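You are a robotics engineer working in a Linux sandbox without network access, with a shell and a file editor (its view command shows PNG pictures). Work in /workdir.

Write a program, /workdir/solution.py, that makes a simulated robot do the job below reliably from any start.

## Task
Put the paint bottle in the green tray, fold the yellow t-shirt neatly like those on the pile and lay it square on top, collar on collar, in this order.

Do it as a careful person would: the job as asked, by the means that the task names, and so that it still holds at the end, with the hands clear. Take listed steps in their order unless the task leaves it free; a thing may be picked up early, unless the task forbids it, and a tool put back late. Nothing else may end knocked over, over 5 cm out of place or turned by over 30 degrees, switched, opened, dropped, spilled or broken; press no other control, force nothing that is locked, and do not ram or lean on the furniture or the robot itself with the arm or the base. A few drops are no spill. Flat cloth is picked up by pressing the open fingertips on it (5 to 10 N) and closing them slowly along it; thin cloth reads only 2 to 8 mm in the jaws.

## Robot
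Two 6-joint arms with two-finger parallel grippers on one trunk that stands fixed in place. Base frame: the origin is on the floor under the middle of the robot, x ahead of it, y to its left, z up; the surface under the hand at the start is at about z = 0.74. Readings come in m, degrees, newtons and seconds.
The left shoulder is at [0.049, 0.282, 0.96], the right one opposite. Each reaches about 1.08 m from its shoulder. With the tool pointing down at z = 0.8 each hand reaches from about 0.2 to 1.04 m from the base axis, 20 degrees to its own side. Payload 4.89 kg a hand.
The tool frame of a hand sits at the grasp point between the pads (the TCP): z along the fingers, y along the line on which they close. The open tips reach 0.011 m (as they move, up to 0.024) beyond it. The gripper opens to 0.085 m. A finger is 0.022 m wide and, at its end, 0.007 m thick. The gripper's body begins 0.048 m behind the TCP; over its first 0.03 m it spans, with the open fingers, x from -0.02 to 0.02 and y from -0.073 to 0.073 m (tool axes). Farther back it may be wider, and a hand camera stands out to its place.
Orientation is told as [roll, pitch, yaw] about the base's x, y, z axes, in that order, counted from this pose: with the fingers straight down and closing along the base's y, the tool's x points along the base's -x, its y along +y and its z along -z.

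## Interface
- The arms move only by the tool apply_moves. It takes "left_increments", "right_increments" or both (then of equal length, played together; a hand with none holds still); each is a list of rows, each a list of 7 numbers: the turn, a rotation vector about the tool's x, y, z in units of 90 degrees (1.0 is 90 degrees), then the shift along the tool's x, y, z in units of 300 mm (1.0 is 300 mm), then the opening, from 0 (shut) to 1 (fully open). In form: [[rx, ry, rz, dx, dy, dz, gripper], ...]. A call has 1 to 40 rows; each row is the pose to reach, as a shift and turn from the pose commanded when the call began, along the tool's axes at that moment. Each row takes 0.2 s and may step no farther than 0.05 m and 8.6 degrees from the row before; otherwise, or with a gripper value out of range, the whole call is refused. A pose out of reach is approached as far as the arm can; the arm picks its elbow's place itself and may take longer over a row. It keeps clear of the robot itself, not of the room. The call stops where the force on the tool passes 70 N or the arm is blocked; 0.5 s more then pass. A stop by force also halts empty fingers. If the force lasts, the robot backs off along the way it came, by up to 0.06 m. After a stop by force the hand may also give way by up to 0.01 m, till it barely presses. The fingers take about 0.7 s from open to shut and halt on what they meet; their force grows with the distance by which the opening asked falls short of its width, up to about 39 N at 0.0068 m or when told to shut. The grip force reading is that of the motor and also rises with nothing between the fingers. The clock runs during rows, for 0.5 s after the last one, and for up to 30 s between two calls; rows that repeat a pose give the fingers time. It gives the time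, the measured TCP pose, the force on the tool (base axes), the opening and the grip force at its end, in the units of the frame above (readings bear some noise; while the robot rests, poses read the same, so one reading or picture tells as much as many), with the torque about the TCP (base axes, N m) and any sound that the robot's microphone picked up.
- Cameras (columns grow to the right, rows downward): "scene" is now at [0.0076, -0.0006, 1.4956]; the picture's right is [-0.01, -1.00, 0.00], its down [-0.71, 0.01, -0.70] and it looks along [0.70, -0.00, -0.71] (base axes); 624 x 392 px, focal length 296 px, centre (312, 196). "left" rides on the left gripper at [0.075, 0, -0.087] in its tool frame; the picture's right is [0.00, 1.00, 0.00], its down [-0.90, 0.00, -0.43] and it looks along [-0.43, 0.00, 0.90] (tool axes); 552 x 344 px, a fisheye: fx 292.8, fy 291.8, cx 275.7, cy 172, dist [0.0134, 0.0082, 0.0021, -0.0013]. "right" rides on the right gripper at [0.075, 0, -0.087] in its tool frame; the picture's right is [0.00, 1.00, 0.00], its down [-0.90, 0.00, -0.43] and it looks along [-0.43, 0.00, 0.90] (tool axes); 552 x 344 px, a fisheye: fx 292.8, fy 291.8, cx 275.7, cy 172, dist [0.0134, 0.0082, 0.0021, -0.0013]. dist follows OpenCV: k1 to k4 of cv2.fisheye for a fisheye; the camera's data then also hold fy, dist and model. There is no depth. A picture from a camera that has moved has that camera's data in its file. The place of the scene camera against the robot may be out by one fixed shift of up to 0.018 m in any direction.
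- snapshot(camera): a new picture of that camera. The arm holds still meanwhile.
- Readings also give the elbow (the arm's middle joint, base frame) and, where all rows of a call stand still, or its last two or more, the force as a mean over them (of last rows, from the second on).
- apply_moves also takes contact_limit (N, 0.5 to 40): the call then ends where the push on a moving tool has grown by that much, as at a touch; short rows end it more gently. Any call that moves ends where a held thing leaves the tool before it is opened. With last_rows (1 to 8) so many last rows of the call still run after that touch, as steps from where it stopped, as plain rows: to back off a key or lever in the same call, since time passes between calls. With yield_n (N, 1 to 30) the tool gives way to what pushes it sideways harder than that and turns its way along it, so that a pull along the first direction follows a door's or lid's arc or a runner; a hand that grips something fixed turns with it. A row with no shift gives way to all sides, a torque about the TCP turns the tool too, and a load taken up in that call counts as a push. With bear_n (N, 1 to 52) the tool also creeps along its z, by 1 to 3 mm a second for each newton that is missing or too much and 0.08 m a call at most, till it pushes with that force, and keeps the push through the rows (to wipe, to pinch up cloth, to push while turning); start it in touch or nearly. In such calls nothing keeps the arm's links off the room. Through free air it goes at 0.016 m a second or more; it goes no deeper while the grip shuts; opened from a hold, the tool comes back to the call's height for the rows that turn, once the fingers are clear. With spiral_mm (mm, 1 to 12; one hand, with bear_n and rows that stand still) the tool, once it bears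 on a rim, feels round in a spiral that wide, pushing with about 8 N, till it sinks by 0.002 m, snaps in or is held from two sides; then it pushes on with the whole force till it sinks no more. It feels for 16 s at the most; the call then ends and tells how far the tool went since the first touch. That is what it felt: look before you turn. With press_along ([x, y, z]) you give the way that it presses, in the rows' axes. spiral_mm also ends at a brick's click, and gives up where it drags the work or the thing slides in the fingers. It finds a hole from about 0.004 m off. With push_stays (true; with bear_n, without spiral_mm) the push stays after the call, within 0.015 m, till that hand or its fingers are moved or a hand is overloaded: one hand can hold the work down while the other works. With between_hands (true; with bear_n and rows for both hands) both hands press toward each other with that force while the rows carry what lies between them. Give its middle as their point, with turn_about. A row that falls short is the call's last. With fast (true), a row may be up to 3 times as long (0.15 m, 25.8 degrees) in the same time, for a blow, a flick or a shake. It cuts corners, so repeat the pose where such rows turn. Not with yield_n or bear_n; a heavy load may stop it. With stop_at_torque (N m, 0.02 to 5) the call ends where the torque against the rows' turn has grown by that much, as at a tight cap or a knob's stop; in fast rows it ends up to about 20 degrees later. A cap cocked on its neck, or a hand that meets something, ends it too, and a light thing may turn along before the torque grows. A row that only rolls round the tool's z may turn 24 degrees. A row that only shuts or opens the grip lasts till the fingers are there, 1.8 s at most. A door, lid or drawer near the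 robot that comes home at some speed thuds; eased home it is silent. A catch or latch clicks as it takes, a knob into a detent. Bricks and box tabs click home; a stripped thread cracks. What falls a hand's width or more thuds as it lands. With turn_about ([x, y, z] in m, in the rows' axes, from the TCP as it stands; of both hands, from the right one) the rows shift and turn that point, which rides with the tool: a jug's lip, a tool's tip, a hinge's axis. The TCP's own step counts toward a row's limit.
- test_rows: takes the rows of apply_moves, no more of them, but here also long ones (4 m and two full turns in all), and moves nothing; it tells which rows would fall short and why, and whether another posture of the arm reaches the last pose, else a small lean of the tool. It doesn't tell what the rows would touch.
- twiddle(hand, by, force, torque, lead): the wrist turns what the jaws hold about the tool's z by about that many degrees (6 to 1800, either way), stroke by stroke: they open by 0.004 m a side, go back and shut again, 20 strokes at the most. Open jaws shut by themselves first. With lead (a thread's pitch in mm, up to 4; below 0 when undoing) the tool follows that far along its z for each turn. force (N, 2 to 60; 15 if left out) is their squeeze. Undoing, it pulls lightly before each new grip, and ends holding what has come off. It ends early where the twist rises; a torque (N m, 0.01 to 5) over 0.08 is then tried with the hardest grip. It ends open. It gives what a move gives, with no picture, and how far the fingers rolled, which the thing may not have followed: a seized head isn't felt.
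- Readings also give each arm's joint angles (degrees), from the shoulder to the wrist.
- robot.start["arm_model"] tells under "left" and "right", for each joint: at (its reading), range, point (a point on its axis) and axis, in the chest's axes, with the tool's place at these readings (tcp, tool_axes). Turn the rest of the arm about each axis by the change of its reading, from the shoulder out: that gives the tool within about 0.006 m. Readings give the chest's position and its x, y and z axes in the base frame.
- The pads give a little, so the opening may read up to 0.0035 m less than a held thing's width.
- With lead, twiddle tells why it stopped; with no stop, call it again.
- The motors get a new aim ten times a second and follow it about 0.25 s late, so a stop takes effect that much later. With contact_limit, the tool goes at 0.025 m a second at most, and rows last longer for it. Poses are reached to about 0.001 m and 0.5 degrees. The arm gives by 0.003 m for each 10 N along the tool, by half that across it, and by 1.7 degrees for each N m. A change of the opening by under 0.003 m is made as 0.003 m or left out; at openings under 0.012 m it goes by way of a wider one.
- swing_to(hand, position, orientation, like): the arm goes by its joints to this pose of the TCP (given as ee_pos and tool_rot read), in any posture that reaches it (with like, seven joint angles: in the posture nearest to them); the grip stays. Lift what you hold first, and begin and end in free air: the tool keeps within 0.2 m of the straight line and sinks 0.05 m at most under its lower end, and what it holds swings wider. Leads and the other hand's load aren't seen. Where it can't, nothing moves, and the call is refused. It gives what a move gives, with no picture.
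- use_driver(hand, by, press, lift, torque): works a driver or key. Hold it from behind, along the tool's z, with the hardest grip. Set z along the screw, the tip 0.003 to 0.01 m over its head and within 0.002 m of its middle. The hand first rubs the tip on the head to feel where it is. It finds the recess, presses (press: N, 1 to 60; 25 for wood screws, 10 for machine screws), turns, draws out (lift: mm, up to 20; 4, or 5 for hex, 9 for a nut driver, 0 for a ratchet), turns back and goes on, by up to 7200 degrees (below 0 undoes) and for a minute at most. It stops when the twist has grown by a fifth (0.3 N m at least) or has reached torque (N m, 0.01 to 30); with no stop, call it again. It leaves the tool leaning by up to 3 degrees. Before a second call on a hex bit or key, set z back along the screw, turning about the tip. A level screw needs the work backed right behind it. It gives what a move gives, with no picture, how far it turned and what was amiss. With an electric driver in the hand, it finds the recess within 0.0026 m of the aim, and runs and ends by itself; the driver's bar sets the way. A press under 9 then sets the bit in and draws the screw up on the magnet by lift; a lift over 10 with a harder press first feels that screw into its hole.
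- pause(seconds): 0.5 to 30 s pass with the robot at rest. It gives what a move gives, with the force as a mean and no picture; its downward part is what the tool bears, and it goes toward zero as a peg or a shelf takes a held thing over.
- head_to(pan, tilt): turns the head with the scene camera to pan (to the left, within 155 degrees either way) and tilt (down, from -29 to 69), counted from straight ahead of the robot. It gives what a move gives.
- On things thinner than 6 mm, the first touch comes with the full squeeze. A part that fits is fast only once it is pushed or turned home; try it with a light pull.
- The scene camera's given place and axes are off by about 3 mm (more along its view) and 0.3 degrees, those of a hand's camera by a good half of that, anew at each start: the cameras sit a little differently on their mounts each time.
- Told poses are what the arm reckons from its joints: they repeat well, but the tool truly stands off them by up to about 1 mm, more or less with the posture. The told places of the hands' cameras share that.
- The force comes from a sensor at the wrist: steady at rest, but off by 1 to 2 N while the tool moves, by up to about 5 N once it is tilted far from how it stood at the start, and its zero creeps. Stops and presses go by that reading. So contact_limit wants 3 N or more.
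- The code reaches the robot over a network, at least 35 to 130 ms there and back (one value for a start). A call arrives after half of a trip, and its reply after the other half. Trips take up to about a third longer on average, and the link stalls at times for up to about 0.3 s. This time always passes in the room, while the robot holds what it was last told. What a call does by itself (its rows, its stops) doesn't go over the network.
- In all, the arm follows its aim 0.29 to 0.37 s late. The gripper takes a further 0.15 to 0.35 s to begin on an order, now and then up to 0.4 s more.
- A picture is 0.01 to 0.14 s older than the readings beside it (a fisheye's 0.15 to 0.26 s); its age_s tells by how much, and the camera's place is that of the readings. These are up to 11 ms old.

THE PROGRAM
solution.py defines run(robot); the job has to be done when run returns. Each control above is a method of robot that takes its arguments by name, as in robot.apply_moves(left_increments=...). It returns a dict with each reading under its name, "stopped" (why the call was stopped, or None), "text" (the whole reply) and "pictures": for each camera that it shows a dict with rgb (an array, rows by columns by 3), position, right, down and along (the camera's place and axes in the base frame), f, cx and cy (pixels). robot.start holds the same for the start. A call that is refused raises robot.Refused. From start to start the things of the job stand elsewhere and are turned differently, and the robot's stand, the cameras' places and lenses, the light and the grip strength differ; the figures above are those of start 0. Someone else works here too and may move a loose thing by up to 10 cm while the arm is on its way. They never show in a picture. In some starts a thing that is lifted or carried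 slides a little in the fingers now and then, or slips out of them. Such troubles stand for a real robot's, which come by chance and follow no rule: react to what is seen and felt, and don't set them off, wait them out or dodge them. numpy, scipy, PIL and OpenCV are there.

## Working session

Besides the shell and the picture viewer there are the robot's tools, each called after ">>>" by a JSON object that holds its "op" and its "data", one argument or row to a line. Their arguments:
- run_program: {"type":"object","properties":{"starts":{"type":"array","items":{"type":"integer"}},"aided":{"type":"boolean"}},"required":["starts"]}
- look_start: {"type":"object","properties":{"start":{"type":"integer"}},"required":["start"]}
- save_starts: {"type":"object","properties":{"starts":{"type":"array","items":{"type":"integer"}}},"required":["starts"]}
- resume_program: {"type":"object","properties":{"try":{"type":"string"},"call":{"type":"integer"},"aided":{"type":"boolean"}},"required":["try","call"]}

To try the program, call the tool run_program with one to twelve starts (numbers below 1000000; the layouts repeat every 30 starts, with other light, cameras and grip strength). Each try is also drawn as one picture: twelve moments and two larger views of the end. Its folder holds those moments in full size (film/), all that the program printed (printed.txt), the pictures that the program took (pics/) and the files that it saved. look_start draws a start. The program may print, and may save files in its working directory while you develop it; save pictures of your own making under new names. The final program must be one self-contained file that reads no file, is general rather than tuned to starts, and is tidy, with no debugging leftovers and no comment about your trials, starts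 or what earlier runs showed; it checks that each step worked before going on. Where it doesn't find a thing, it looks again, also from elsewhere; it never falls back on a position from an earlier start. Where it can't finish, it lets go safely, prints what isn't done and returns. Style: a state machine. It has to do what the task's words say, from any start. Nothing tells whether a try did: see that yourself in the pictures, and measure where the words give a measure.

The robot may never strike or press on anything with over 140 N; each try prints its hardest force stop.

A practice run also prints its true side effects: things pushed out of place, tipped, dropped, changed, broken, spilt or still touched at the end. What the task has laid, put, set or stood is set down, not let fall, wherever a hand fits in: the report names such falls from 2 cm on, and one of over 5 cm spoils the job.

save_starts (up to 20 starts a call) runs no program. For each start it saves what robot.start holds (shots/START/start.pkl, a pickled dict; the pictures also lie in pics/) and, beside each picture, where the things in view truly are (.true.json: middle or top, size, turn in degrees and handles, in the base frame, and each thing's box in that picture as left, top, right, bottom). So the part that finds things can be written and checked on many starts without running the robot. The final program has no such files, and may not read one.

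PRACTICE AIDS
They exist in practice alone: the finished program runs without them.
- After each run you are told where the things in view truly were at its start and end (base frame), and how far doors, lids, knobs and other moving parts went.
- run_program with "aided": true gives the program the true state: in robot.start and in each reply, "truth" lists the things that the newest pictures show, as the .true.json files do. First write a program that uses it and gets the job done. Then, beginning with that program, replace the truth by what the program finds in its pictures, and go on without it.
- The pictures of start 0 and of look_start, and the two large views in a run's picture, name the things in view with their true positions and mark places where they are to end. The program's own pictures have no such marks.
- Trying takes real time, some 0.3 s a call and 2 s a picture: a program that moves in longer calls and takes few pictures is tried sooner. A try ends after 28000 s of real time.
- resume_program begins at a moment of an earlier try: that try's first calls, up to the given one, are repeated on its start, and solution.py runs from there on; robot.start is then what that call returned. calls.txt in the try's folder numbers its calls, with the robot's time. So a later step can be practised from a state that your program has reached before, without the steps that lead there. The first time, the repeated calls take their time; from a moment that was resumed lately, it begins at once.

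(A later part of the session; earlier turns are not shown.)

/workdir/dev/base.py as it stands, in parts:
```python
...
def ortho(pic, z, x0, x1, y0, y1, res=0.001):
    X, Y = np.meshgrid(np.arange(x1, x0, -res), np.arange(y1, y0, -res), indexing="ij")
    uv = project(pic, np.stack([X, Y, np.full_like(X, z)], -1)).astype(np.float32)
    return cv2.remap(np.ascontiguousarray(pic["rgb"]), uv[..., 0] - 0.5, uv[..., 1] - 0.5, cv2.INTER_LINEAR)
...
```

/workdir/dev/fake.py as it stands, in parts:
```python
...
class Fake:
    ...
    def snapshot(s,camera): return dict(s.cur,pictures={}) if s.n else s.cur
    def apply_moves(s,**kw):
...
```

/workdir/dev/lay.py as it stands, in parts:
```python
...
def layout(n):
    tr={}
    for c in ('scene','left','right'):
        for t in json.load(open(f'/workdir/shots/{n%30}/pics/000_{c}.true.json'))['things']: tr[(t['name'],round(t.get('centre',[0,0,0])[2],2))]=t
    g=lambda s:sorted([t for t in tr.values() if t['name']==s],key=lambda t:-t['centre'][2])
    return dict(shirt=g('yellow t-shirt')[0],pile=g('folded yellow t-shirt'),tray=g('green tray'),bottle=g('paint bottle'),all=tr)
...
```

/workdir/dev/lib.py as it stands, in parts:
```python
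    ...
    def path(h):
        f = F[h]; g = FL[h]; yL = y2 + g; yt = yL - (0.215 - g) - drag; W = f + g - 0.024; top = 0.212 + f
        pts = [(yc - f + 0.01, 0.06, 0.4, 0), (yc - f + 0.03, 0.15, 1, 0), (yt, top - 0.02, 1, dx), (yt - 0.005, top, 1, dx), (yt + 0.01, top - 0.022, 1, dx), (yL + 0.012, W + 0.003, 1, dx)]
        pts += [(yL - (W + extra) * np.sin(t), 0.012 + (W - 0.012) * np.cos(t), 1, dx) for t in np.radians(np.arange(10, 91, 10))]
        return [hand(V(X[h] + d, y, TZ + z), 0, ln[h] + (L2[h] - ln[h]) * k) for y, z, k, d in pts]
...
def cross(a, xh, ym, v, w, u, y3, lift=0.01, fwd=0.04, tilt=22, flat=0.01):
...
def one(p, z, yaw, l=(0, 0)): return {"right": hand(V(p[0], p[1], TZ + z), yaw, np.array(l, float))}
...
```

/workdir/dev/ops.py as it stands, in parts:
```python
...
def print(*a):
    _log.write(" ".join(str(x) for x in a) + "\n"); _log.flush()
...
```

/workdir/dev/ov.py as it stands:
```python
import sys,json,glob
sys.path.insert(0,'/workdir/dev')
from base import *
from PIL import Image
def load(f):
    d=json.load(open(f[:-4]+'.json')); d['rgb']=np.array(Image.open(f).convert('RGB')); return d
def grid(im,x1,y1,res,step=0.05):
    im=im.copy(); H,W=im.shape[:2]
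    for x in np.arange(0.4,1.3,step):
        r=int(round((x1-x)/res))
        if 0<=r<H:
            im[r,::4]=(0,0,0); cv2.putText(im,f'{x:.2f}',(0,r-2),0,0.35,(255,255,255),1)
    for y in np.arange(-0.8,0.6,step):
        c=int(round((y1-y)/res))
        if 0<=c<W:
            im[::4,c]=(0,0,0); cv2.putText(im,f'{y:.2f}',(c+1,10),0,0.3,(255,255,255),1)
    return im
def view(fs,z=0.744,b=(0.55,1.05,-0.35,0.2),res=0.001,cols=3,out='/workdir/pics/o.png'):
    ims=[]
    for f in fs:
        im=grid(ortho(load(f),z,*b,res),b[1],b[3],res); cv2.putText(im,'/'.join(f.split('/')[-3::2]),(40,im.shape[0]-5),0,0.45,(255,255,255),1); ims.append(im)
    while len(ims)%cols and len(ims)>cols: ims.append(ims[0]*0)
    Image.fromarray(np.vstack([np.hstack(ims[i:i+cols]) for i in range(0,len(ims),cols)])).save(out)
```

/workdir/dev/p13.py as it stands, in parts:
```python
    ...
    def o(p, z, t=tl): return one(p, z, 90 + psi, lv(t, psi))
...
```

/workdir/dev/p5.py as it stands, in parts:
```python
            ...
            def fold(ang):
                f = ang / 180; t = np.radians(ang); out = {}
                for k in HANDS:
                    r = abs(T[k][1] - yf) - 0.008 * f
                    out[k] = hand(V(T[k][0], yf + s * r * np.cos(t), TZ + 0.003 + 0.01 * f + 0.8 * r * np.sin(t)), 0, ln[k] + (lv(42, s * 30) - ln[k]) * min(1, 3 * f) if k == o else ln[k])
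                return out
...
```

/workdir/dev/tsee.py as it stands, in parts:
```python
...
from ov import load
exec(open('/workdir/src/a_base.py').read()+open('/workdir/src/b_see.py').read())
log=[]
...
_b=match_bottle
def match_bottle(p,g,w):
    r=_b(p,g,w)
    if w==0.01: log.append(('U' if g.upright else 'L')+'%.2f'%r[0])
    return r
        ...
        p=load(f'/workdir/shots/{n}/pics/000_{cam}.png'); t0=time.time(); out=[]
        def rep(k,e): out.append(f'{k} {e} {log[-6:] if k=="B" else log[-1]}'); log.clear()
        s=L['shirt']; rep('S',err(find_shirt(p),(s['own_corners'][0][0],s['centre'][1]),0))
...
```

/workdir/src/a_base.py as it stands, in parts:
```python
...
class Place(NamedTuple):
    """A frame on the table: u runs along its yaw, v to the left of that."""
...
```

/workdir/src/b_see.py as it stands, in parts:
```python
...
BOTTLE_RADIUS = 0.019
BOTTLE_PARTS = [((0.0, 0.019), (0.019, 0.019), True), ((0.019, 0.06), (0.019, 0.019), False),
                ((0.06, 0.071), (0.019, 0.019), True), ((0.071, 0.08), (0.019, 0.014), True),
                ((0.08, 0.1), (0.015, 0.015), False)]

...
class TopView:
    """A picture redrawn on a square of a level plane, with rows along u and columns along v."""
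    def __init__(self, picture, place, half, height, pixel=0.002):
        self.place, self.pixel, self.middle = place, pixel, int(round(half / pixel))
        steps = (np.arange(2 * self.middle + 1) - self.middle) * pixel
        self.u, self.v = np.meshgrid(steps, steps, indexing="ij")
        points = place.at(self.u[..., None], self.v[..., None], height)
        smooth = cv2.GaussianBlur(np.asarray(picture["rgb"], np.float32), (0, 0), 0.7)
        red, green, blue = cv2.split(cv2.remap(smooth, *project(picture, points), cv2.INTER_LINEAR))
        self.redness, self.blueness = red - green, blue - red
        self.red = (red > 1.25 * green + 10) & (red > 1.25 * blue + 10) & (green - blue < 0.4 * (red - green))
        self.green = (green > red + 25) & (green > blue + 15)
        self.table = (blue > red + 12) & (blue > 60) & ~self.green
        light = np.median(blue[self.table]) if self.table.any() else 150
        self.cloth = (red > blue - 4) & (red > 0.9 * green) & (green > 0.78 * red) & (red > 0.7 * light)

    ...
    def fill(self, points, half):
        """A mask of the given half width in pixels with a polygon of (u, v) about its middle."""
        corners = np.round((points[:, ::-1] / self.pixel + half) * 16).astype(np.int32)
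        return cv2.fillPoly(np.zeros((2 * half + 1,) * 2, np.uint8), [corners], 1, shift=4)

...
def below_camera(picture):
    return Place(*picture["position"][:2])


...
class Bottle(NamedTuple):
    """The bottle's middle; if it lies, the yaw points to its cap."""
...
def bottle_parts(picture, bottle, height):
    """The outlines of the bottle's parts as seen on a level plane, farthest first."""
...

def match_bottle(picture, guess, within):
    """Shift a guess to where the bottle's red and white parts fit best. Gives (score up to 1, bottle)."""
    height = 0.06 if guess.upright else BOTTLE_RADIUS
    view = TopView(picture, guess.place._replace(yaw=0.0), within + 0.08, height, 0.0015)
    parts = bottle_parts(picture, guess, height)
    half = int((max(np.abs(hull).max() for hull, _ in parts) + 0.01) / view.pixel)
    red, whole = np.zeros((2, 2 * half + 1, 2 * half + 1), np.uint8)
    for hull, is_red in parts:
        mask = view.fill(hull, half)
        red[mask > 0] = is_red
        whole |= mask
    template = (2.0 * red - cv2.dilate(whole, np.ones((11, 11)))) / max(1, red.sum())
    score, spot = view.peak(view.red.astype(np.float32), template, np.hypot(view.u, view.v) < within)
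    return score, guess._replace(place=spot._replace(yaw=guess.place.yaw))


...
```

View /workdir/pics/o.png

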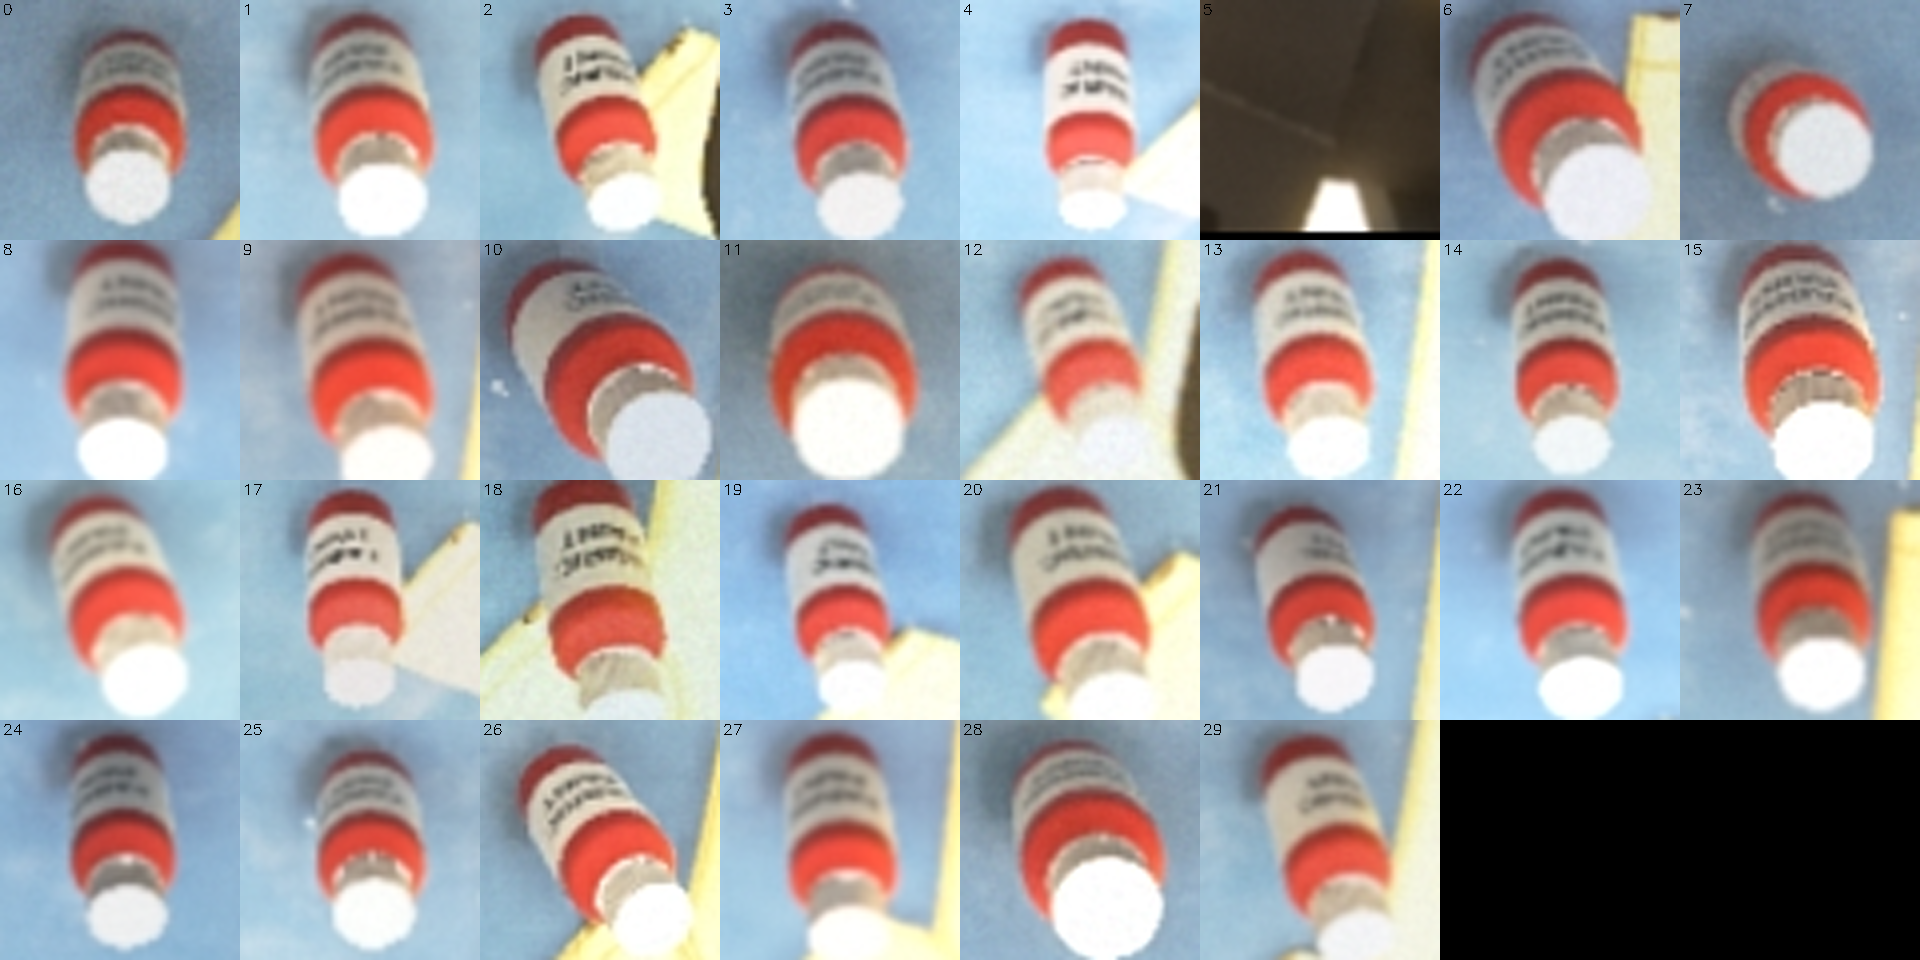

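```bash
cd /workdir && cat > dev/tb2.py <<'EOF'
import sys
sys.path.insert(0,'/workdir/dev')
import tsee
from tsee import *
from scipy.optimize import minimize
from PIL import Image
data=[]
for n in range(30):
    L=layout(n)
    if not L['bottle'] or n==5: continue
    c=L['bottle'][0]['centre']
    p=load(f'/workdir/shots/{n}/pics/000_right.png')
    v=TopView(p,Place(c[0],c[1]),0.09,0.06,0.001)
    data.append((p,Bottle(Place(c[0],c[1]),True),v,np.clip(v.redness,0,None)))
def parts(q):
    a,b,c,d,rs,rc,rl=q*1e-3
    return [((0.0,a),(0.019,0.019),True),((a,b),(rl,rl),False),((b,c),(0.019,0.019),True),((c,d),(0.019,rs),True),((d,0.1),(rc,rc),False)]
def tmpl(p,b,v):
    red=np.zeros((121,121),np.uint8)
    for hull,r in bottle_parts(p,b,0.06): red[v.fill(hull,60)>0]=r
    return cv2.GaussianBlur(red.astype(np.float32),(0,0),1.5)
def score(q,ret=False):
    tsee.BOTTLE_PARTS=parts(q); s=[]
    for p,b,v,im in data:
        r=cv2.matchTemplate(im[20:161,20:161],tmpl(p,b,v),cv2.TM_CCOEFF_NORMED); s.append(r.max() if not ret else (round(float(r.max()),2),np.array(np.unravel_index(r.argmax(),r.shape))-10))
    return s if ret else -np.mean(s)
q=np.array([19,60,71,80,14,15,19.]); print(score(q))
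for it in range(6):
    for i in range(7):
        best=min((score(q+d*np.eye(7)[i]),d) for d in (-2,-1,0,1,2)); q[i]+=best[1]
    print(q,best[0])
s=score(q,True); print([x[0] for x in s]); e=np.array([x[1] for x in s]); print(e.mean(0),e.std(0))
EOF
python3 dev/tb2.py
```

```text
-0.89001095
[17. 58. 69. 82. 12. 13. 21.] -0.9443535
[15. 59. 67. 80. 10. 13. 23.] -0.9619906
[14. 59. 65. 79.  9. 13. 23.] -0.9668457
[14. 57. 63. 77. 11. 13. 23.] -0.97125363
[14. 56. 61. 77. 12. 13. 23.] -0.97419506
[13. 55. 59. 76. 13. 13. 23.] -0.9754195
[0.98, 0.98, 0.97, 0.98, 0.98, 0.98, 0.98, 0.97, 0.97, 0.98, 0.99, 0.96, 0.98, 0.98, 0.98, 0.98, 0.97, 0.98, 0.97, 0.97, 0.98, 0.98, 0.97, 0.97, 0.98, 0.98, 0.97, 0.99, 0.96]
[4.17241379 1.13793103] [1.93103448 1.73650735]
```

```bash
cd /workdir && cat >> dev/tb2.py <<'EOF'
print('constrained')
def sc2(q):
    s=score(q,True); e=np.array([x[1] for x in s]); return -np.mean([x[0] for x in s])+0.004*np.sum(e.mean(0)**2)
q=np.array([16,60,68,80,12,14,19.5])
for it in range(6):
    for i in range(6):
        best=min((sc2(q+d*np.eye(7)[i]),d) for d in (-2,-1,0,1,2)); q[i]+=best[1]
    print(q,best[0])
s=score(q,True); print([x[0] for x in s]); e=np.array([x[1] for x in s]); print(e.mean(0),e.std(0))
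EOF
sed -i 's/^for it in range(6):\n    for i in range(7)/X/' dev/tb2.py; python3 dev/tb2.py | tail -9
```

```text
constrained
[14.  61.  67.  82.  10.  13.  19.5] -0.9407847800237813
[12.  60.  65.  82.  12.  13.  19.5] -0.948499405469679
[10.  61.  64.  82.  13.  13.  19.5] -0.9511224732461356
[ 8.  62.  63.  82.  13.  13.  19.5] -0.9563923900118906
[ 6.  63.  63.  82.  13.  13.  19.5] -0.9586016646848989
[ 4.  62.  62.  82.  13.  13.  19.5] -0.9622116527942925
[0.97, 0.98, 0.94, 0.98, 0.96, 0.98, 0.97, 0.96, 0.96, 0.98, 0.99, 0.93, 0.96, 0.96, 0.97, 0.96, 0.94, 0.95, 0.95, 0.96, 0.97, 0.96, 0.97, 0.96, 0.98, 0.96, 0.96, 0.98, 0.95]
[0.48275862 0.27586207] [2.07814058 1.8550314 ]
```

```bash
cd /workdir && python3 -c "
import pickle,pprint
s=pickle.load(open('shots/0/start.pkl','rb'))
pprint.pprint(s['arm_model'],width=200,compact=True)
print(s.keys())
"; sed -n 1,12p runs/019_start1534/calls.txt | cut -c1-300; cat runs/019_start1534/printed.txt | head
```

```text
{'left': {'at': [4.56, 6.84, 0.0, 92.55, 99.43, 89.99, 4.55],
          'axis': [[0.0, 0.0, -1.0], [0.0796, 0.9968, 0.0], [0.0, 0.0, 0.0], [0.0796, 0.9968, 0.0], [-0.0796, -0.9968, 0.0], [0.9968, -0.0796, 0.0006], [-0.0006, 0.0002, 1.0]],
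          'point': [[0.06, 0.42, 0.0], [0.049, 0.2824, 0.0], [0.049, 0.2824, 0.0], [0.1099, 0.409, 0.422], [0.4954, 0.3782, 0.358], [0.4853, 0.2516, 0.358], [0.5851, 0.2436, 0.2581]],
          'range': [[-170.0, 170.0], [-95.0, 112.0], [0.0, 0.0], [2.0, 164.0], [-66.0, 273.0], [-170.0, 170.0], [-175.0, 175.0]],
          'slides': [False, False, False, False, False, False, False],
          'tcp': [0.5851, 0.2436, 0.116],
          'tool_axes': [[-1.0, 0.0002, -0.0006], [0.0002, 1.0, -0.0002], [0.0006, -0.0002, -1.0]]},
 'right': {'at': [-0.71, 15.75, 0.0, 81.11, 96.86, 90.0, -0.68],
           'axis': [[0.0, 0.0, 1.0], [0.0124, 0.9999, 0.0], [0.0, 0.0, 0.0], [0.0124, 0.9999, 0.0], [-0.0124, -0.9999, 0.0], [-0.9999, 0.0124, -0.0001], [0.0001, 0.0001, -1.0]],
           'point': [[0.06, -0.42, 0.0], [0.0617, -0.282, 0.0], [0.0617, -0.282, 0.0], [0.1754, -0.4144, 0.4091], [0.5646, -0.4193, 0.3622], [0.5662, -0.2923, 0.3622], [0.6662, -0.2935, 0.2623]],
           'range': [[-170.0, 170.0], [-95.0, 112.0], [0.0, 0.0], [2.0, 164.0], [-66.0, 273.0], [-170.0, 170.0], [-175.0, 175.0]],
           'slides': [False, False, False, False, False, False, False],
           'tcp': [0.6662, -0.2935, 0.1202],
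           'tool_axes': [[-1.0, 0.0006, -0.0001], [0.0006, 1.0, 0.0001], [0.0001, 0.0001, -1.0]]}}
dict_keys(['stopped', 'text', 't', 'left_ee_pos', 'left_tool_rot', 'left_force', 'left_ft_torque', 'left_finger_gap', 'left_finger_force', 'left_joint angles', 'left_elbow', 'right_ee_pos', 'right_tool_rot', 'right_force', 'right_ft_torque', 'right_finger_gap', 'right_finger_force', 'right_joint angles', 'right_elbow', 'chest position', 'chest axes', 'head pan, tilt', 'pictures', 'arm_model'])
1 4.5 s apply_moves
2 10.1 s apply_moves
3 16.8 s apply_moves
4 18.1 s apply_moves
5 23.5 s apply_moves
6 31.2 s apply_moves
7 33.5 s apply_moves
8 37.8 s apply_moves
9 37.9 s snapshot
10 42.0 s apply_moves
11 43.2 s apply_moves
12 52.9 s apply_moves
```

```bash
cd /workdir && cat > src/a_base.py <<'EOF'
"""Put the paint bottle in the green tray, fold the yellow t-shirt and lay it on the pile.

The shirt stays face up throughout. Both hands fold its sides under, then its lower half. The
right hand slides the packet behind the pile's collar end and draws it up onto the pile by its
fold. Each state of the job begins with a look at what the state before it has left.
"""
from collections import Counter
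from typing import NamedTuple

import cv2
import numpy as np
from scipy.spatial.transform import Rotation

UP = np.array([0.0, 0.0, 1.0])
TABLE = 0.74

HANDS = ("left", "right")
SIDE = {"left": 1, "right": -1}
ARM_BASE = {hand: np.array([0.06, 0.42 * SIDE[hand], 0.96]) for hand in HANDS}
ARM_SPAN = 0.81
ARM_OFFSET = 0.134
WRIST_RANGE = 169
TOOL_DOWN = np.diag([-1.0, 1.0, -1.0])
CAMERA_IN_TOOL = np.array([0.075, 0.0, -0.087])
OPEN = 0.085
TRAVEL_HEIGHT = TABLE + 0.19
CLOTH_FORCE = 6


class Setback(Exception):
    """A step went wrong in a way that a new look and another try may mend."""


class Impasse(Exception):
    """The job cannot go on."""


# ------------------------------------------------------------------------------------- geometry

def heading(degrees):
    return np.array([np.cos(np.radians(degrees)), np.sin(np.radians(degrees)), 0.0])


def bearing(vector):
    return np.degrees(np.arctan2(vector[1], vector[0]))


def wrap(degrees):
    return (degrees + 180) % 360 - 180


def distance(a, b):
    return np.hypot(a[0] - b[0], a[1] - b[1])


class Place(NamedTuple):
    """A frame on the table: u runs along its yaw, v to the left of that."""
    x: float
    y: float
    yaw: float = 0.0

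    def at(self, u=0.0, v=0.0, height=0.0):
        origin = np.array([self.x, self.y, TABLE + height])
        return origin + u * heading(self.yaw) + v * heading(self.yaw + 90)

    def moved(self, u=0.0, v=0.0):
        return Place(*self.at(u, v)[:2], self.yaw)

    def local(self, point):
        offset = np.array([point[0] - self.x, point[1] - self.y, 0.0])
        return offset @ heading(self.yaw), offset @ heading(self.yaw + 90)

    def lean(self, degrees, toward=0.0):
        return degrees * heading(self.yaw + toward)


class Pose(NamedTuple):
    """A hand's pose. The yaw is not wrapped, so it also tells which way the wrist is wound.

    The lean is a level vector: the fingers are tipped toward it by its length in degrees.
    """
    tcp: np.ndarray
    yaw: float
    lean: np.ndarray
    gap: float

    @property
    def axes(self):
        tip_over = Rotation.from_rotvec(np.radians(np.cross(self.lean, UP)))
        return (tip_over * Rotation.from_euler("z", self.yaw, degrees=True)).as_matrix() @ TOOL_DOWN

    def shifted(self, offset):
        return self._replace(tcp=self.tcp + offset)

    def withdrawn(self, length):
        return self.shifted(-length * self.axes[:, 2])

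    def opened(self, gap):
        return self._replace(gap=gap)

    def closed_by(self, share):
        """With the fingers shut by a share and their ends kept at the same depth."""
        gap = self.gap * (1 - share)
        return self.opened(gap).withdrawn(finger_length(gap) - finger_length(self.gap))

    def toward(self, other, share):
        return Pose(*(a + share * (b - a) for a, b in zip(self, other)))


def finger_length(gap):
    """How far the finger ends reach beyond the TCP."""
    return 0.024 - 2.65 * max(0.0, gap - 0.015) ** 2


def tips_at(point, yaw, lean, gap=0.0):
    """The pose that has the finger ends' middle over a point and their lowest edge at its height."""
    pose = Pose(point, yaw, lean, gap).withdrawn(finger_length(gap))
    slope = np.abs(pose.axes[2])
    return pose.shifted((0.011 * slope[0] + 0.007 * slope[1]) * UP)


def azimuth(hand, point):
    """The direction of the plane that the arm bends in when its wrist is over a point."""
    swing = np.degrees(np.arcsin(min(1.0, ARM_OFFSET / distance(point, ARM_BASE[hand]))))
    return bearing(point - ARM_BASE[hand]) + SIDE[hand] * swing


def camera_on_top(hand, direction, lean):
    """Yaw and lean that tip the fingers toward a direction with the camera on their upper side."""
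    return direction - SIDE[hand] * 180, lean * heading(direction)


def outward(hand, point, lean):
    """The same, tipped as nearly away from the shoulder as the wrist's range lets it."""
    return camera_on_top(hand, azimuth(hand, point) + SIDE[hand] * 16, lean)


def overstretch(hand, pose):
    """By how much the way to the first wrist joint is longer than the upper arm and forearm."""
    fingers = pose.axes[:, 2]
    wrist = pose.tcp - 0.242 * fingers
    across = heading(azimuth(hand, wrist) + 90)
    link = np.cross(fingers, across)
    joint = wrist - 0.1 * link / np.linalg.norm(link) + SIDE[hand] * ARM_OFFSET * across
    return np.linalg.norm(joint - ARM_BASE[hand]) - ARM_SPAN


def reaches(hand, *poses):
    return all(overstretch(hand, pose) <= 0
               and abs(azimuth(hand, pose.withdrawn(0.242).tcp) - pose.yaw) <= WRIST_RANGE for pose in poses)


def first_in_reach(hand, paths):
    """The first of some lists of poses that the hand reaches throughout, or None."""
    return next((path for path in paths if reaches(hand, *path)), None)


def above(hand, pose):
    """The pose raised to where a hand passes over everything, and drawn in if the reach needs it."""
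    pose = pose.shifted(max(0.0, TRAVEL_HEIGHT - pose.tcp[2]) * UP)
    return pose.shifted(-1.2 * max(0.0, overstretch(hand, pose)) * heading(azimuth(hand, pose.tcp)))


# ----------------------------------------------------------------------------------------- arms

class Arms:
    """Plays paths of absolute poses through the robot's relative rows."""

    def __init__(self, robot):
        self.robot = robot
        self.reading = robot.start
        self.pose = {hand: Pose(UP, 0.0, 0 * UP, min(OPEN, self.gap(hand))) for hand in HANDS}
        for hand in HANDS:
            self.measure(hand)

    def gap(self, hand):
        return self.reading[hand + "_finger_gap"]

    def measure(self, hand):
        """Take the measured pose for the commanded one."""
        tcp = np.array(self.reading[hand + "_ee_pos"])
        turn = Rotation.from_euler("xyz", self.reading[hand + "_tool_rot"], degrees=True)
        fingers = turn.apply(-UP)
        lean = np.degrees(np.arccos(min(1.0, -fingers[2]))) * heading(bearing(fingers))
        level = Rotation.from_rotvec(np.radians(np.cross(UP, lean))) * turn
        wound = azimuth(hand, tcp - 0.242 * fingers) + SIDE[hand] * self.reading[hand + "_joint angles"][-1]
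        yaw = wound + wrap(bearing(level.apply(heading(0))) - wound)
        self.pose[hand] = Pose(tcp, yaw, lean, self.pose[hand].gap)

    def row(self, hand, pose):
        start = self.pose[hand]
        turn = Rotation.from_matrix(start.axes.T @ pose.axes).as_rotvec() / (np.pi / 2)
        shift = start.axes.T @ (pose.tcp - start.tcp) / 0.3
        return [float(x) for x in (*turn, *shift, np.clip(pose.gap / OPEN, 0, 1))]

    def move(self, *legs, step=0.04, turn=7.5, **options):
        """Go through legs, each {hand: pose}. Returns why the move was stopped, or None."""
        now = {hand: self.pose[hand] for hand in HANDS if any(hand in leg for leg in legs)}
        path = []
        for leg in legs:
            goal = {**now, **leg}
            rows = max(max(np.linalg.norm(goal[h].tcp - now[h].tcp) / step,
                           (abs(goal[h].yaw - now[h].yaw) + np.linalg.norm(goal[h].lean - now[h].lean)) / turn)
                       for h in now)
            rows = max(1, int(np.ceil(rows)))
            path += [{h: now[h].toward(goal[h], (k + 1) / rows) for h in now} for k in range(rows)]
            now = goal
        for first in range(0, len(path), 40):
            part = path[first:first + 40]
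            increments = {h + "_increments": [self.row(h, poses[h]) for poses in part] for h in now}
            self.reading = self.robot.apply_moves(**increments, **options)
            self.pose.update(part[-1])
            if self.reading["stopped"]:
                break
        for hand in now:
            missed = np.linalg.norm(self.pose[hand].tcp - self.reading[hand + "_ee_pos"]) > 0.008
            if missed or self.reading["stopped"] or "bear_n" in options:
                self.measure(hand)
        return self.reading["stopped"]

    def go(self, *legs, **options):
        """A move that is meant to run to its end."""
        stopped = self.move(*legs, **options)
        if stopped:
            raise Setback(stopped)

    def travel(self, **poses):
        """Bring empty hands over everything to poses in free air, in turn. A hand with none parks."""
        legs = [{hand: above(hand, self.pose[hand]) for hand in HANDS}]
        for hand in HANDS:
            if hand not in poses:
                spot = np.array([0.55, 0.5 * SIDE[hand], TABLE + 0.26])
                legs.append({hand: Pose(spot, -60.0 * SIDE[hand], 0 * UP, OPEN)})
        self.go(*legs, *[{hand: above(hand, pose)} for hand, pose in poses.items()], poses)

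    def picture(self, hand):
        self.robot.pause(seconds=0.5)
        self.reading = self.robot.snapshot(camera=hand)
        self.measure(hand)
        return self.reading["pictures"][hand]

    def look_down(self, place, height):
        """A picture from as nearly above a place as a hand can bring its camera."""
        hand = "left" if place.y > 0.1 else "right"
        for short in np.arange(0.0, 0.5, 0.01):
            camera = place.at(height=height) - short * heading(bearing(place.at() - ARM_BASE[hand]))
            pose = Pose(camera, *outward(hand, camera, 15 + np.degrees(np.arctan2(short, height))), OPEN)
            pose = pose.shifted(-pose.axes @ CAMERA_IN_TOOL)
            if reaches(hand, pose):
                self.travel(**{hand: pose})
                return self.picture(hand)
        raise Impasse("a thing is too far away to look at")

    def press(self, poses, force=CLOTH_FORCE):
        """Come down on cloth at poses that just touch it, and bear on it."""
        self.go(*[{h: pose.shifted(rise * UP) for h, pose in poses.items()} for rise in (0.05, 0.015, 0.0)])
        self.go(*[poses] * 3, bear_n=force)

    def pinch(self, poses, drift=0 * UP):
        """Press the open fingertips on cloth and close them along it, their middle going by drift."""
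        self.press(poses)
        for _ in range(2):
            start = {h: self.pose[h].opened(min(poses[h].gap, self.gap(h))) for h in poses}
            rows = int(max(pose.gap for pose in start.values()) / 0.006) + 1
            shares = np.minimum(1.0, np.arange(1, rows + 3) / rows)
            legs = [{h: pose.closed_by(share).shifted(share * drift + 0.0002 * k * pose.axes[:, 1])
                     for h, pose in start.items()} for k, share in enumerate(shares)]
            if not self.move(*legs, bear_n=CLOTH_FORCE):
                break
            drift = 0 * UP
        self.check_cloth(poses)

    def check_cloth(self, hands):
        if not all(0.0015 < self.gap(hand) < 0.02 for hand in hands):
            raise Setback("the cloth is not in the fingers")

    def release(self, hands, back, gap=0.04):
        """Open the fingers while they draw back out of the fold that they have laid, then rise."""
        start = {hand: self.pose[hand] for hand in hands}
        stages = [(1 / 3, 0.001), (2 / 3, 0.002), (1, 0.003), (1, 0.005), (1, 0.008), (1, 0.06)]
        self.go(*[{h: pose.shifted(share * back + rise * UP).opened(share * gap) for h, pose in start.items()}
                  for share, rise in stages], step=0.025)

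    def let_go(self):
        """Lower whatever is held till it rests, open the fingers and rise."""
        for hand in HANDS:
            self.measure(hand)
        holding = [hand for hand in HANDS if self.pose[hand].gap < 0.001 < self.gap(hand)]
        if holding:
            self.move({h: self.pose[h].shifted((TABLE + 0.03 - self.pose[h].tcp[2]) * UP) for h in holding},
                      step=0.01, contact_limit=5)
        self.move(*[{h: self.pose[h].opened(max(0.06, self.pose[h].gap)) for h in HANDS}] * 4)
        self.move({hand: above(hand, self.pose[hand]) for hand in HANDS})


EOF
python3 - <<'EOF'
import re
s=open('/workdir/src/b_see.py').read()
s=s.replace('''BOTTLE_PARTS = [((0.0, 0.019), (0.019, 0.019), True), ((0.019, 0.06), (0.019, 0.019), False),
                ((0.06, 0.071), (0.019, 0.019), True), ((0.071, 0.08), (0.019, 0.014), True),
                ((0.08, 0.1), (0.015, 0.015), False)]''','''BOTTLE_PARTS = [((0.0, 0.012), (0.019, 0.019), True), ((0.012, 0.061), (0.0195, 0.0195), False),
                ((0.061, 0.066), (0.019, 0.019), True), ((0.066, 0.082), (0.019, 0.013), True),
                ((0.082, 0.1), (0.013, 0.013), False)]''')
s=s.replace('''        self.redness, self.blueness = red - green, blue - red
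        self.red = (red > 1.25 * green + 10) & (red > 1.25 * blue + 10) & (green - blue < 0.4 * (red - green))
''','''        self.redness, self.blueness = np.maximum(0, red - 2 * green + np.minimum(green, blue)), blue - red
''')
i=s.index('def match_bottle')
s=s[:i]+'''def match_bottle(picture, view, guess):
    """Shift a guess to where the view's red fits the bottle's best. Gives (correlation, bottle)."""
    half = int(0.07 / view.pixel)
    template = np.zeros((2 * half + 1,) * 2, np.float32)
    for hull, red in bottle_parts(picture, guess, view.height):
        template[view.fill(hull, half) > 0] = red
    response = cv2.matchTemplate(view.redness, cv2.GaussianBlur(template, (0, 0), 1.0), cv2.TM_CCOEFF_NORMED)
    row, column = np.unravel_index(np.argmax(response), response.shape)
    spot = view.spot(row + half, column + half)._replace(yaw=guess.place.yaw)
    return float(response[row, column]), guess._replace(place=spot)


def find_bottle(picture, near=None, within=0.6):
    """Try a standing and a lying bottle at each red patch of about the right size."""
    view = TopView(picture, near or below_camera(picture), within, 0.04)
    _, _, stats, middles = cv2.connectedComponentsWithStats(
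        cv2.dilate((view.redness > 55).astype(np.uint8), np.ones((7, 7))))
    fits = [(0.0, None)]
    for area, (column, row) in zip(stats[1:, cv2.CC_STAT_AREA], middles[1:]):
        if 100 < area < 2500:
            spot = view.spot(row, column)
            for upright, height, yaws in ((True, 0.06, [0]), (False, BOTTLE_RADIUS, range(0, 360, 10))):
                wide = TopView(picture, spot._replace(yaw=0.0), 0.12, height)
                rough = max(match_bottle(picture, wide, Bottle(spot._replace(yaw=yaw), upright)) for yaw in yaws)[1]
                close = TopView(picture, rough.place._replace(yaw=0.0), 0.08, height, 0.001)
                fits.append(match_bottle(picture, close, rough))
    score, bottle = max(fits, key=lambda fit: fit[0])
    return bottle if score > 0.75 else None


'''
s=s.replace('self.place, self.pixel, self.middle = place, pixel, int(round(half / pixel))','self.place, self.height, self.pixel, self.middle = place, height, pixel, int(round(half / pixel))')
open('/workdir/src/b_see.py','w').write(s)
t=open('/workdir/dev/tsee.py').read()
t=t.replace('''def match_bottle(p,g,w):
    r=_b(p,g,w)
    if w==0.01:''','''def match_bottle(p,v,g):
    r=_b(p,v,g)
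    if v.pixel==0.001:''').replace('log[-6:]','log[-10:]')
open('/workdir/dev/tsee.py','w').write(t)
EOF
python3 dev/tsee.py $(seq 0 29) | grep " r "
```

```text
0 r S +1 -0 +0.2 0.84 | P -6 +5 -1.2 0.84 | B +0 +2 [U0.67, L0.61, U0.94, L0.64, U0.60, L0.59] 1.5s
1 r S -2 -0 +0.2 0.84 | P -10 +8 +1.9 0.82 | B +1 +3 [U0.95, L0.67] 1.4s
2 r S -0 -6 +0.3 0.77 | P -6 +3 -0.0 0.89 | B -2 -1 [U0.70, L0.63, U0.91, L0.47, U0.91, L0.72] 1.4s
3 r S +1 +1 -0.1 0.83 | P None 0.68 | B +3 +2 [U0.93, L0.69] 1.2s
4 r S -4 -0 +0.6 0.78 | P None 0.57 | B +1 +2 [U0.92, L0.56, U0.92, L0.73] 1.4s
5 r S None 0.19 | B None [] 0.6s
6 r S -1 -3 -0.2 0.81 | P -14 +6 -3.5 0.74 | B +1 -0 [U0.95, L0.63] 1.4s
7 r S +1 -5 +0.0 0.86 | P -3 +1 -0.0 0.93 | B +2 -1 [U0.97, L0.57, U0.67, L0.64] 1.4s
8 r S -6 -5 +0.1 0.79 | P None 0.62 | B -0 -0 [U0.93, L0.67] 1.3s
9 r S -0 -1 +0.2 0.68 | P None 0.66 | B +4 +1 [U0.94, L0.45, U0.95, L0.70] 1.3s
10 r S +0 -3 -0.0 0.78 | P -10 +5 -10.8 0.67 | B +2 +1 [U0.96, L0.63] 1.3s
11 r S -1 -0 +0.2 0.74 | P -2 +0 +1.7 0.84 | B +1 -2 [U0.97, L0.61, U0.69, L0.63] 1.4s
12 r S -3 -3 +0.2 0.8 | P -9 +5 -5.5 0.77 | B +0 +0 [U0.92, L0.46, U0.91, L0.75] 1.4s
13 r S -2 -6 -0.1 0.82 | P None 0.72 | B -0 -3 [U0.94, L0.46, U0.93, L0.71] 1.3s
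14 r S -3 -2 -0.0 0.84 | P None 0.63 | B +2 +0 [U0.94, L0.69] 1.2s
15 r S -2 -2 -0.0 0.85 | P -12 +8 -0.5 0.77 | B -1 +1 [U0.94, L0.66] 1.4s
16 r S -4 -5 +0.0 0.83 | P None 0.71 | B -0 -2 [U0.94, L0.70] 1.2s
17 r S -6 -8 +0.2 0.79 | P -18 +5 -2.2 0.76 | B -4 -3 [U0.92, L0.41, U0.92, L0.70] 1.3s
18 r S -2 -5 -0.2 0.72 | P None 0.68 | B +1 -1 [U0.91, L0.52, U0.91, L0.75] 1.2s
19 r S -2 -4 -0.0 0.81 | P -7 +2 +0.9 0.75 | B +3 -1 [U0.92, L0.46, U0.61, L0.57, U0.92, L0.71] 1.4s
20 r S -0 -1 +0.2 0.78 | P -8 +7 -2.7 0.79 | B +3 +1 [U0.65, L0.60, U0.93, L0.47, U0.93, L0.73] 1.4s
21 r S -1 -7 -0.2 0.85 | P None 0.74 | B +1 -3 [U0.94, L0.69] 1.2s
22 r S -3 -0 +0.1 0.84 | P None 0.67 | B +0 +2 [U0.93, L0.70] 1.2s
23 r S -5 +0 +0.2 0.81 | P None 0.51 | B -2 +2 [U0.94, L0.67] 1.3s
24 r S -5 -5 -0.1 0.84 | B -2 -0 [U0.92, L0.66] 0.6s
25 r S -1 -1 -0.1 0.87 | P None 0.65 | B +2 +2 [U0.95, L0.65] 1.3s
26 r S +1 -2 +0.0 0.76 | P -3 +2 +0.0 0.89 | B +3 +0 [U0.70, L0.63, U0.95, L0.65, U0.94, L0.69] 1.5s
27 r S -1 -2 +0.3 0.76 | P None 0.51 | B +3 +0 [U0.93, L0.70] 1.4s
28 r S -0 -2 -0.0 0.84 | P -11 +6 +2.4 0.73 | B +1 +2 [U0.97, L0.59] 1.4s
29 r S +0 -0 +0.2 0.73 | P -12 +11 -7.0 0.63 | B +3 +3 [U0.93, L0.45, U0.93, L0.73] 1.5s
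```

```bash
cd /workdir && sed -i 's/return bottle if score > 0.75 else None/return bottle if score > 0.8 else None/' src/b_see.py && cat > dev/tb.py <<'EOF'
import sys
sys.path.insert(0,'/workdir/dev')
from tsee import *
from PIL import Image
from base import ortho
ims=[]
for n in (3,4,8,9,13,14,16,18,21,22,23,25,27,10,7,26):
    L=layout(n); c=L['pile'][0]['centre']
    p=load(f'/workdir/shots/{n}/pics/000_right.png')
    im=ortho(p,.78,c[0]-.12,c[0]+.12,c[1]-.12,c[1]+.12).copy(); cv2.putText(im,str(n),(2,14),0,.5,(0,0,0),1); ims.append(im)
Image.fromarray(np.vstack([np.hstack(ims[i:i+8]) for i in range(0,len(ims),8)])).save('/workdir/pics/o.png')
EOF
python3 dev/tb.py
```

```text
Traceback (most recent call last):
  File "/workdir/dev/tb.py", line 11, in <module>
    Image.fromarray(np.vstack([np.hstack(ims[i:i+8]) for i in range(0,len(ims),8)])).save('/workdir/pics/o.png')
                    ~~~~~~~~~^^^^^^^^^^^^^^^^^^^^^^^^^^^^^^^^^^^^^^^^^^^^^^^^^^^^^^
ValueError: all the input array dimensions except for the concatenation axis must match exactly, but along dimension 1, the array at index 0 has size 1921 and the array at index 1 has size 1922
```

View /workdir/pics/o.png

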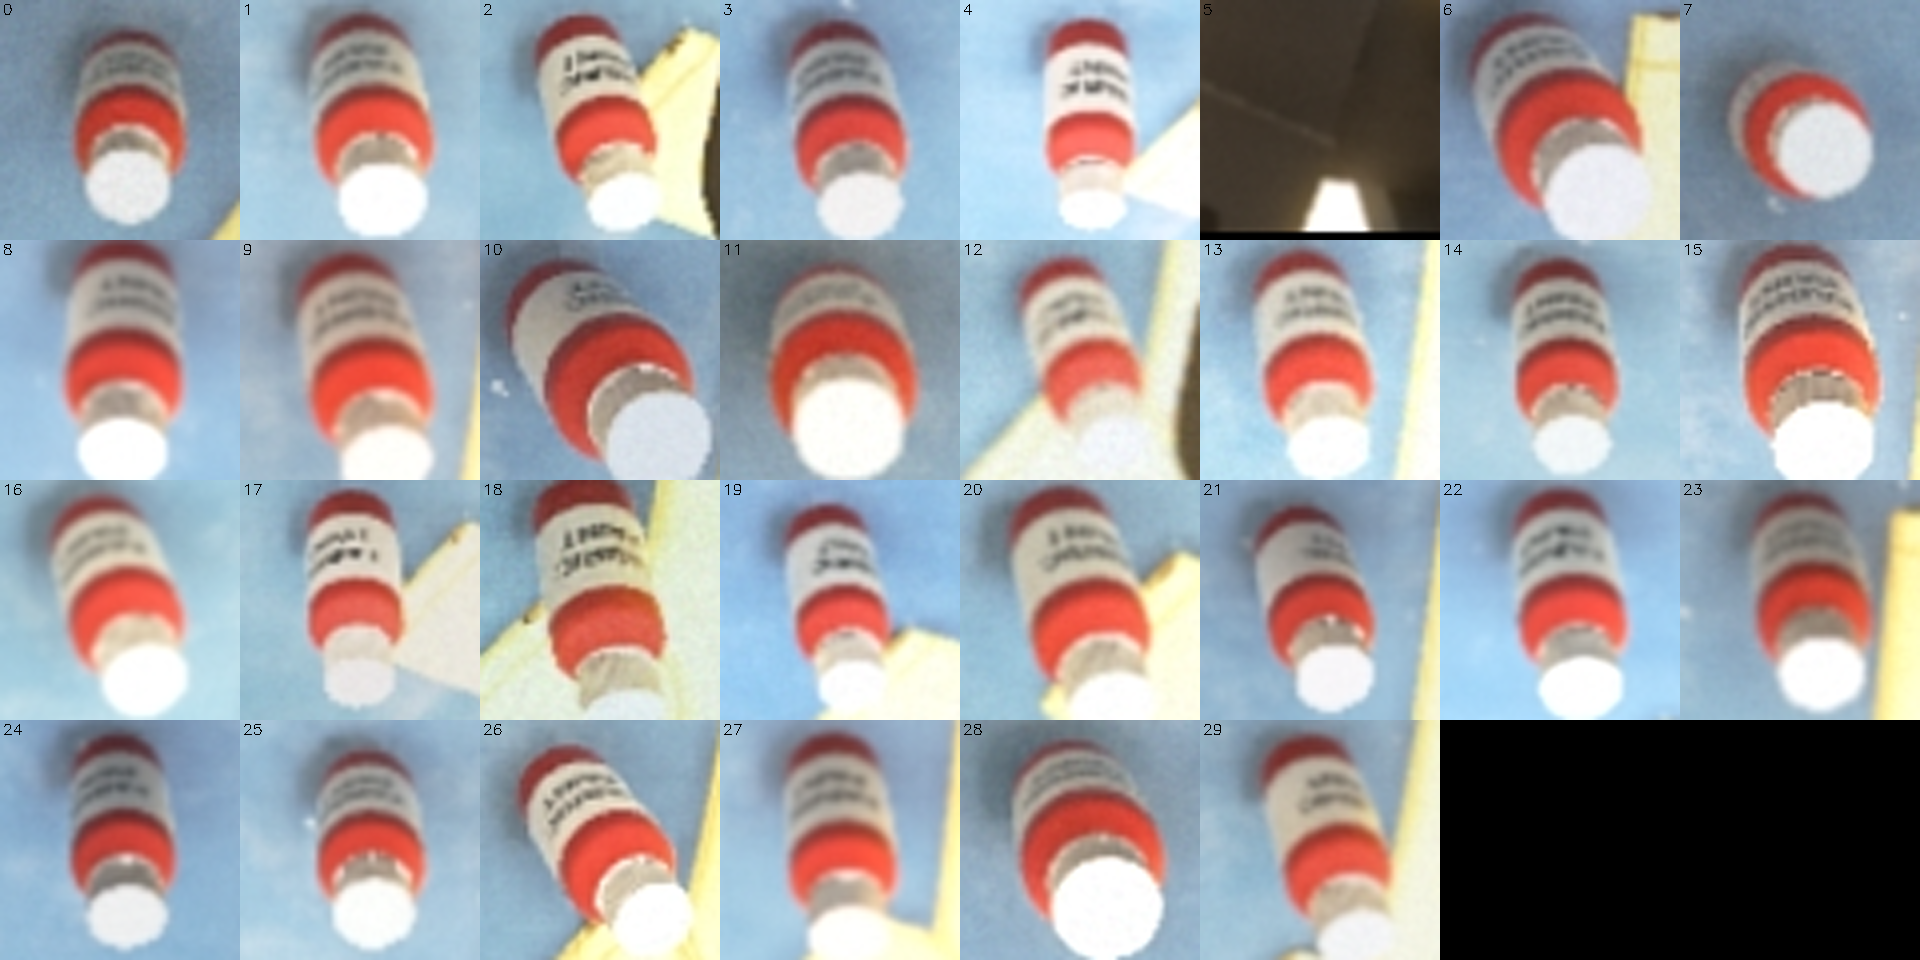

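```bash
cd /workdir && sed -i 's/c\[1\]+.12).copy()/c[1]+.12)[:238,:238].copy()/' dev/tb.py && python3 dev/tb.py
```

```text
(no output)
```

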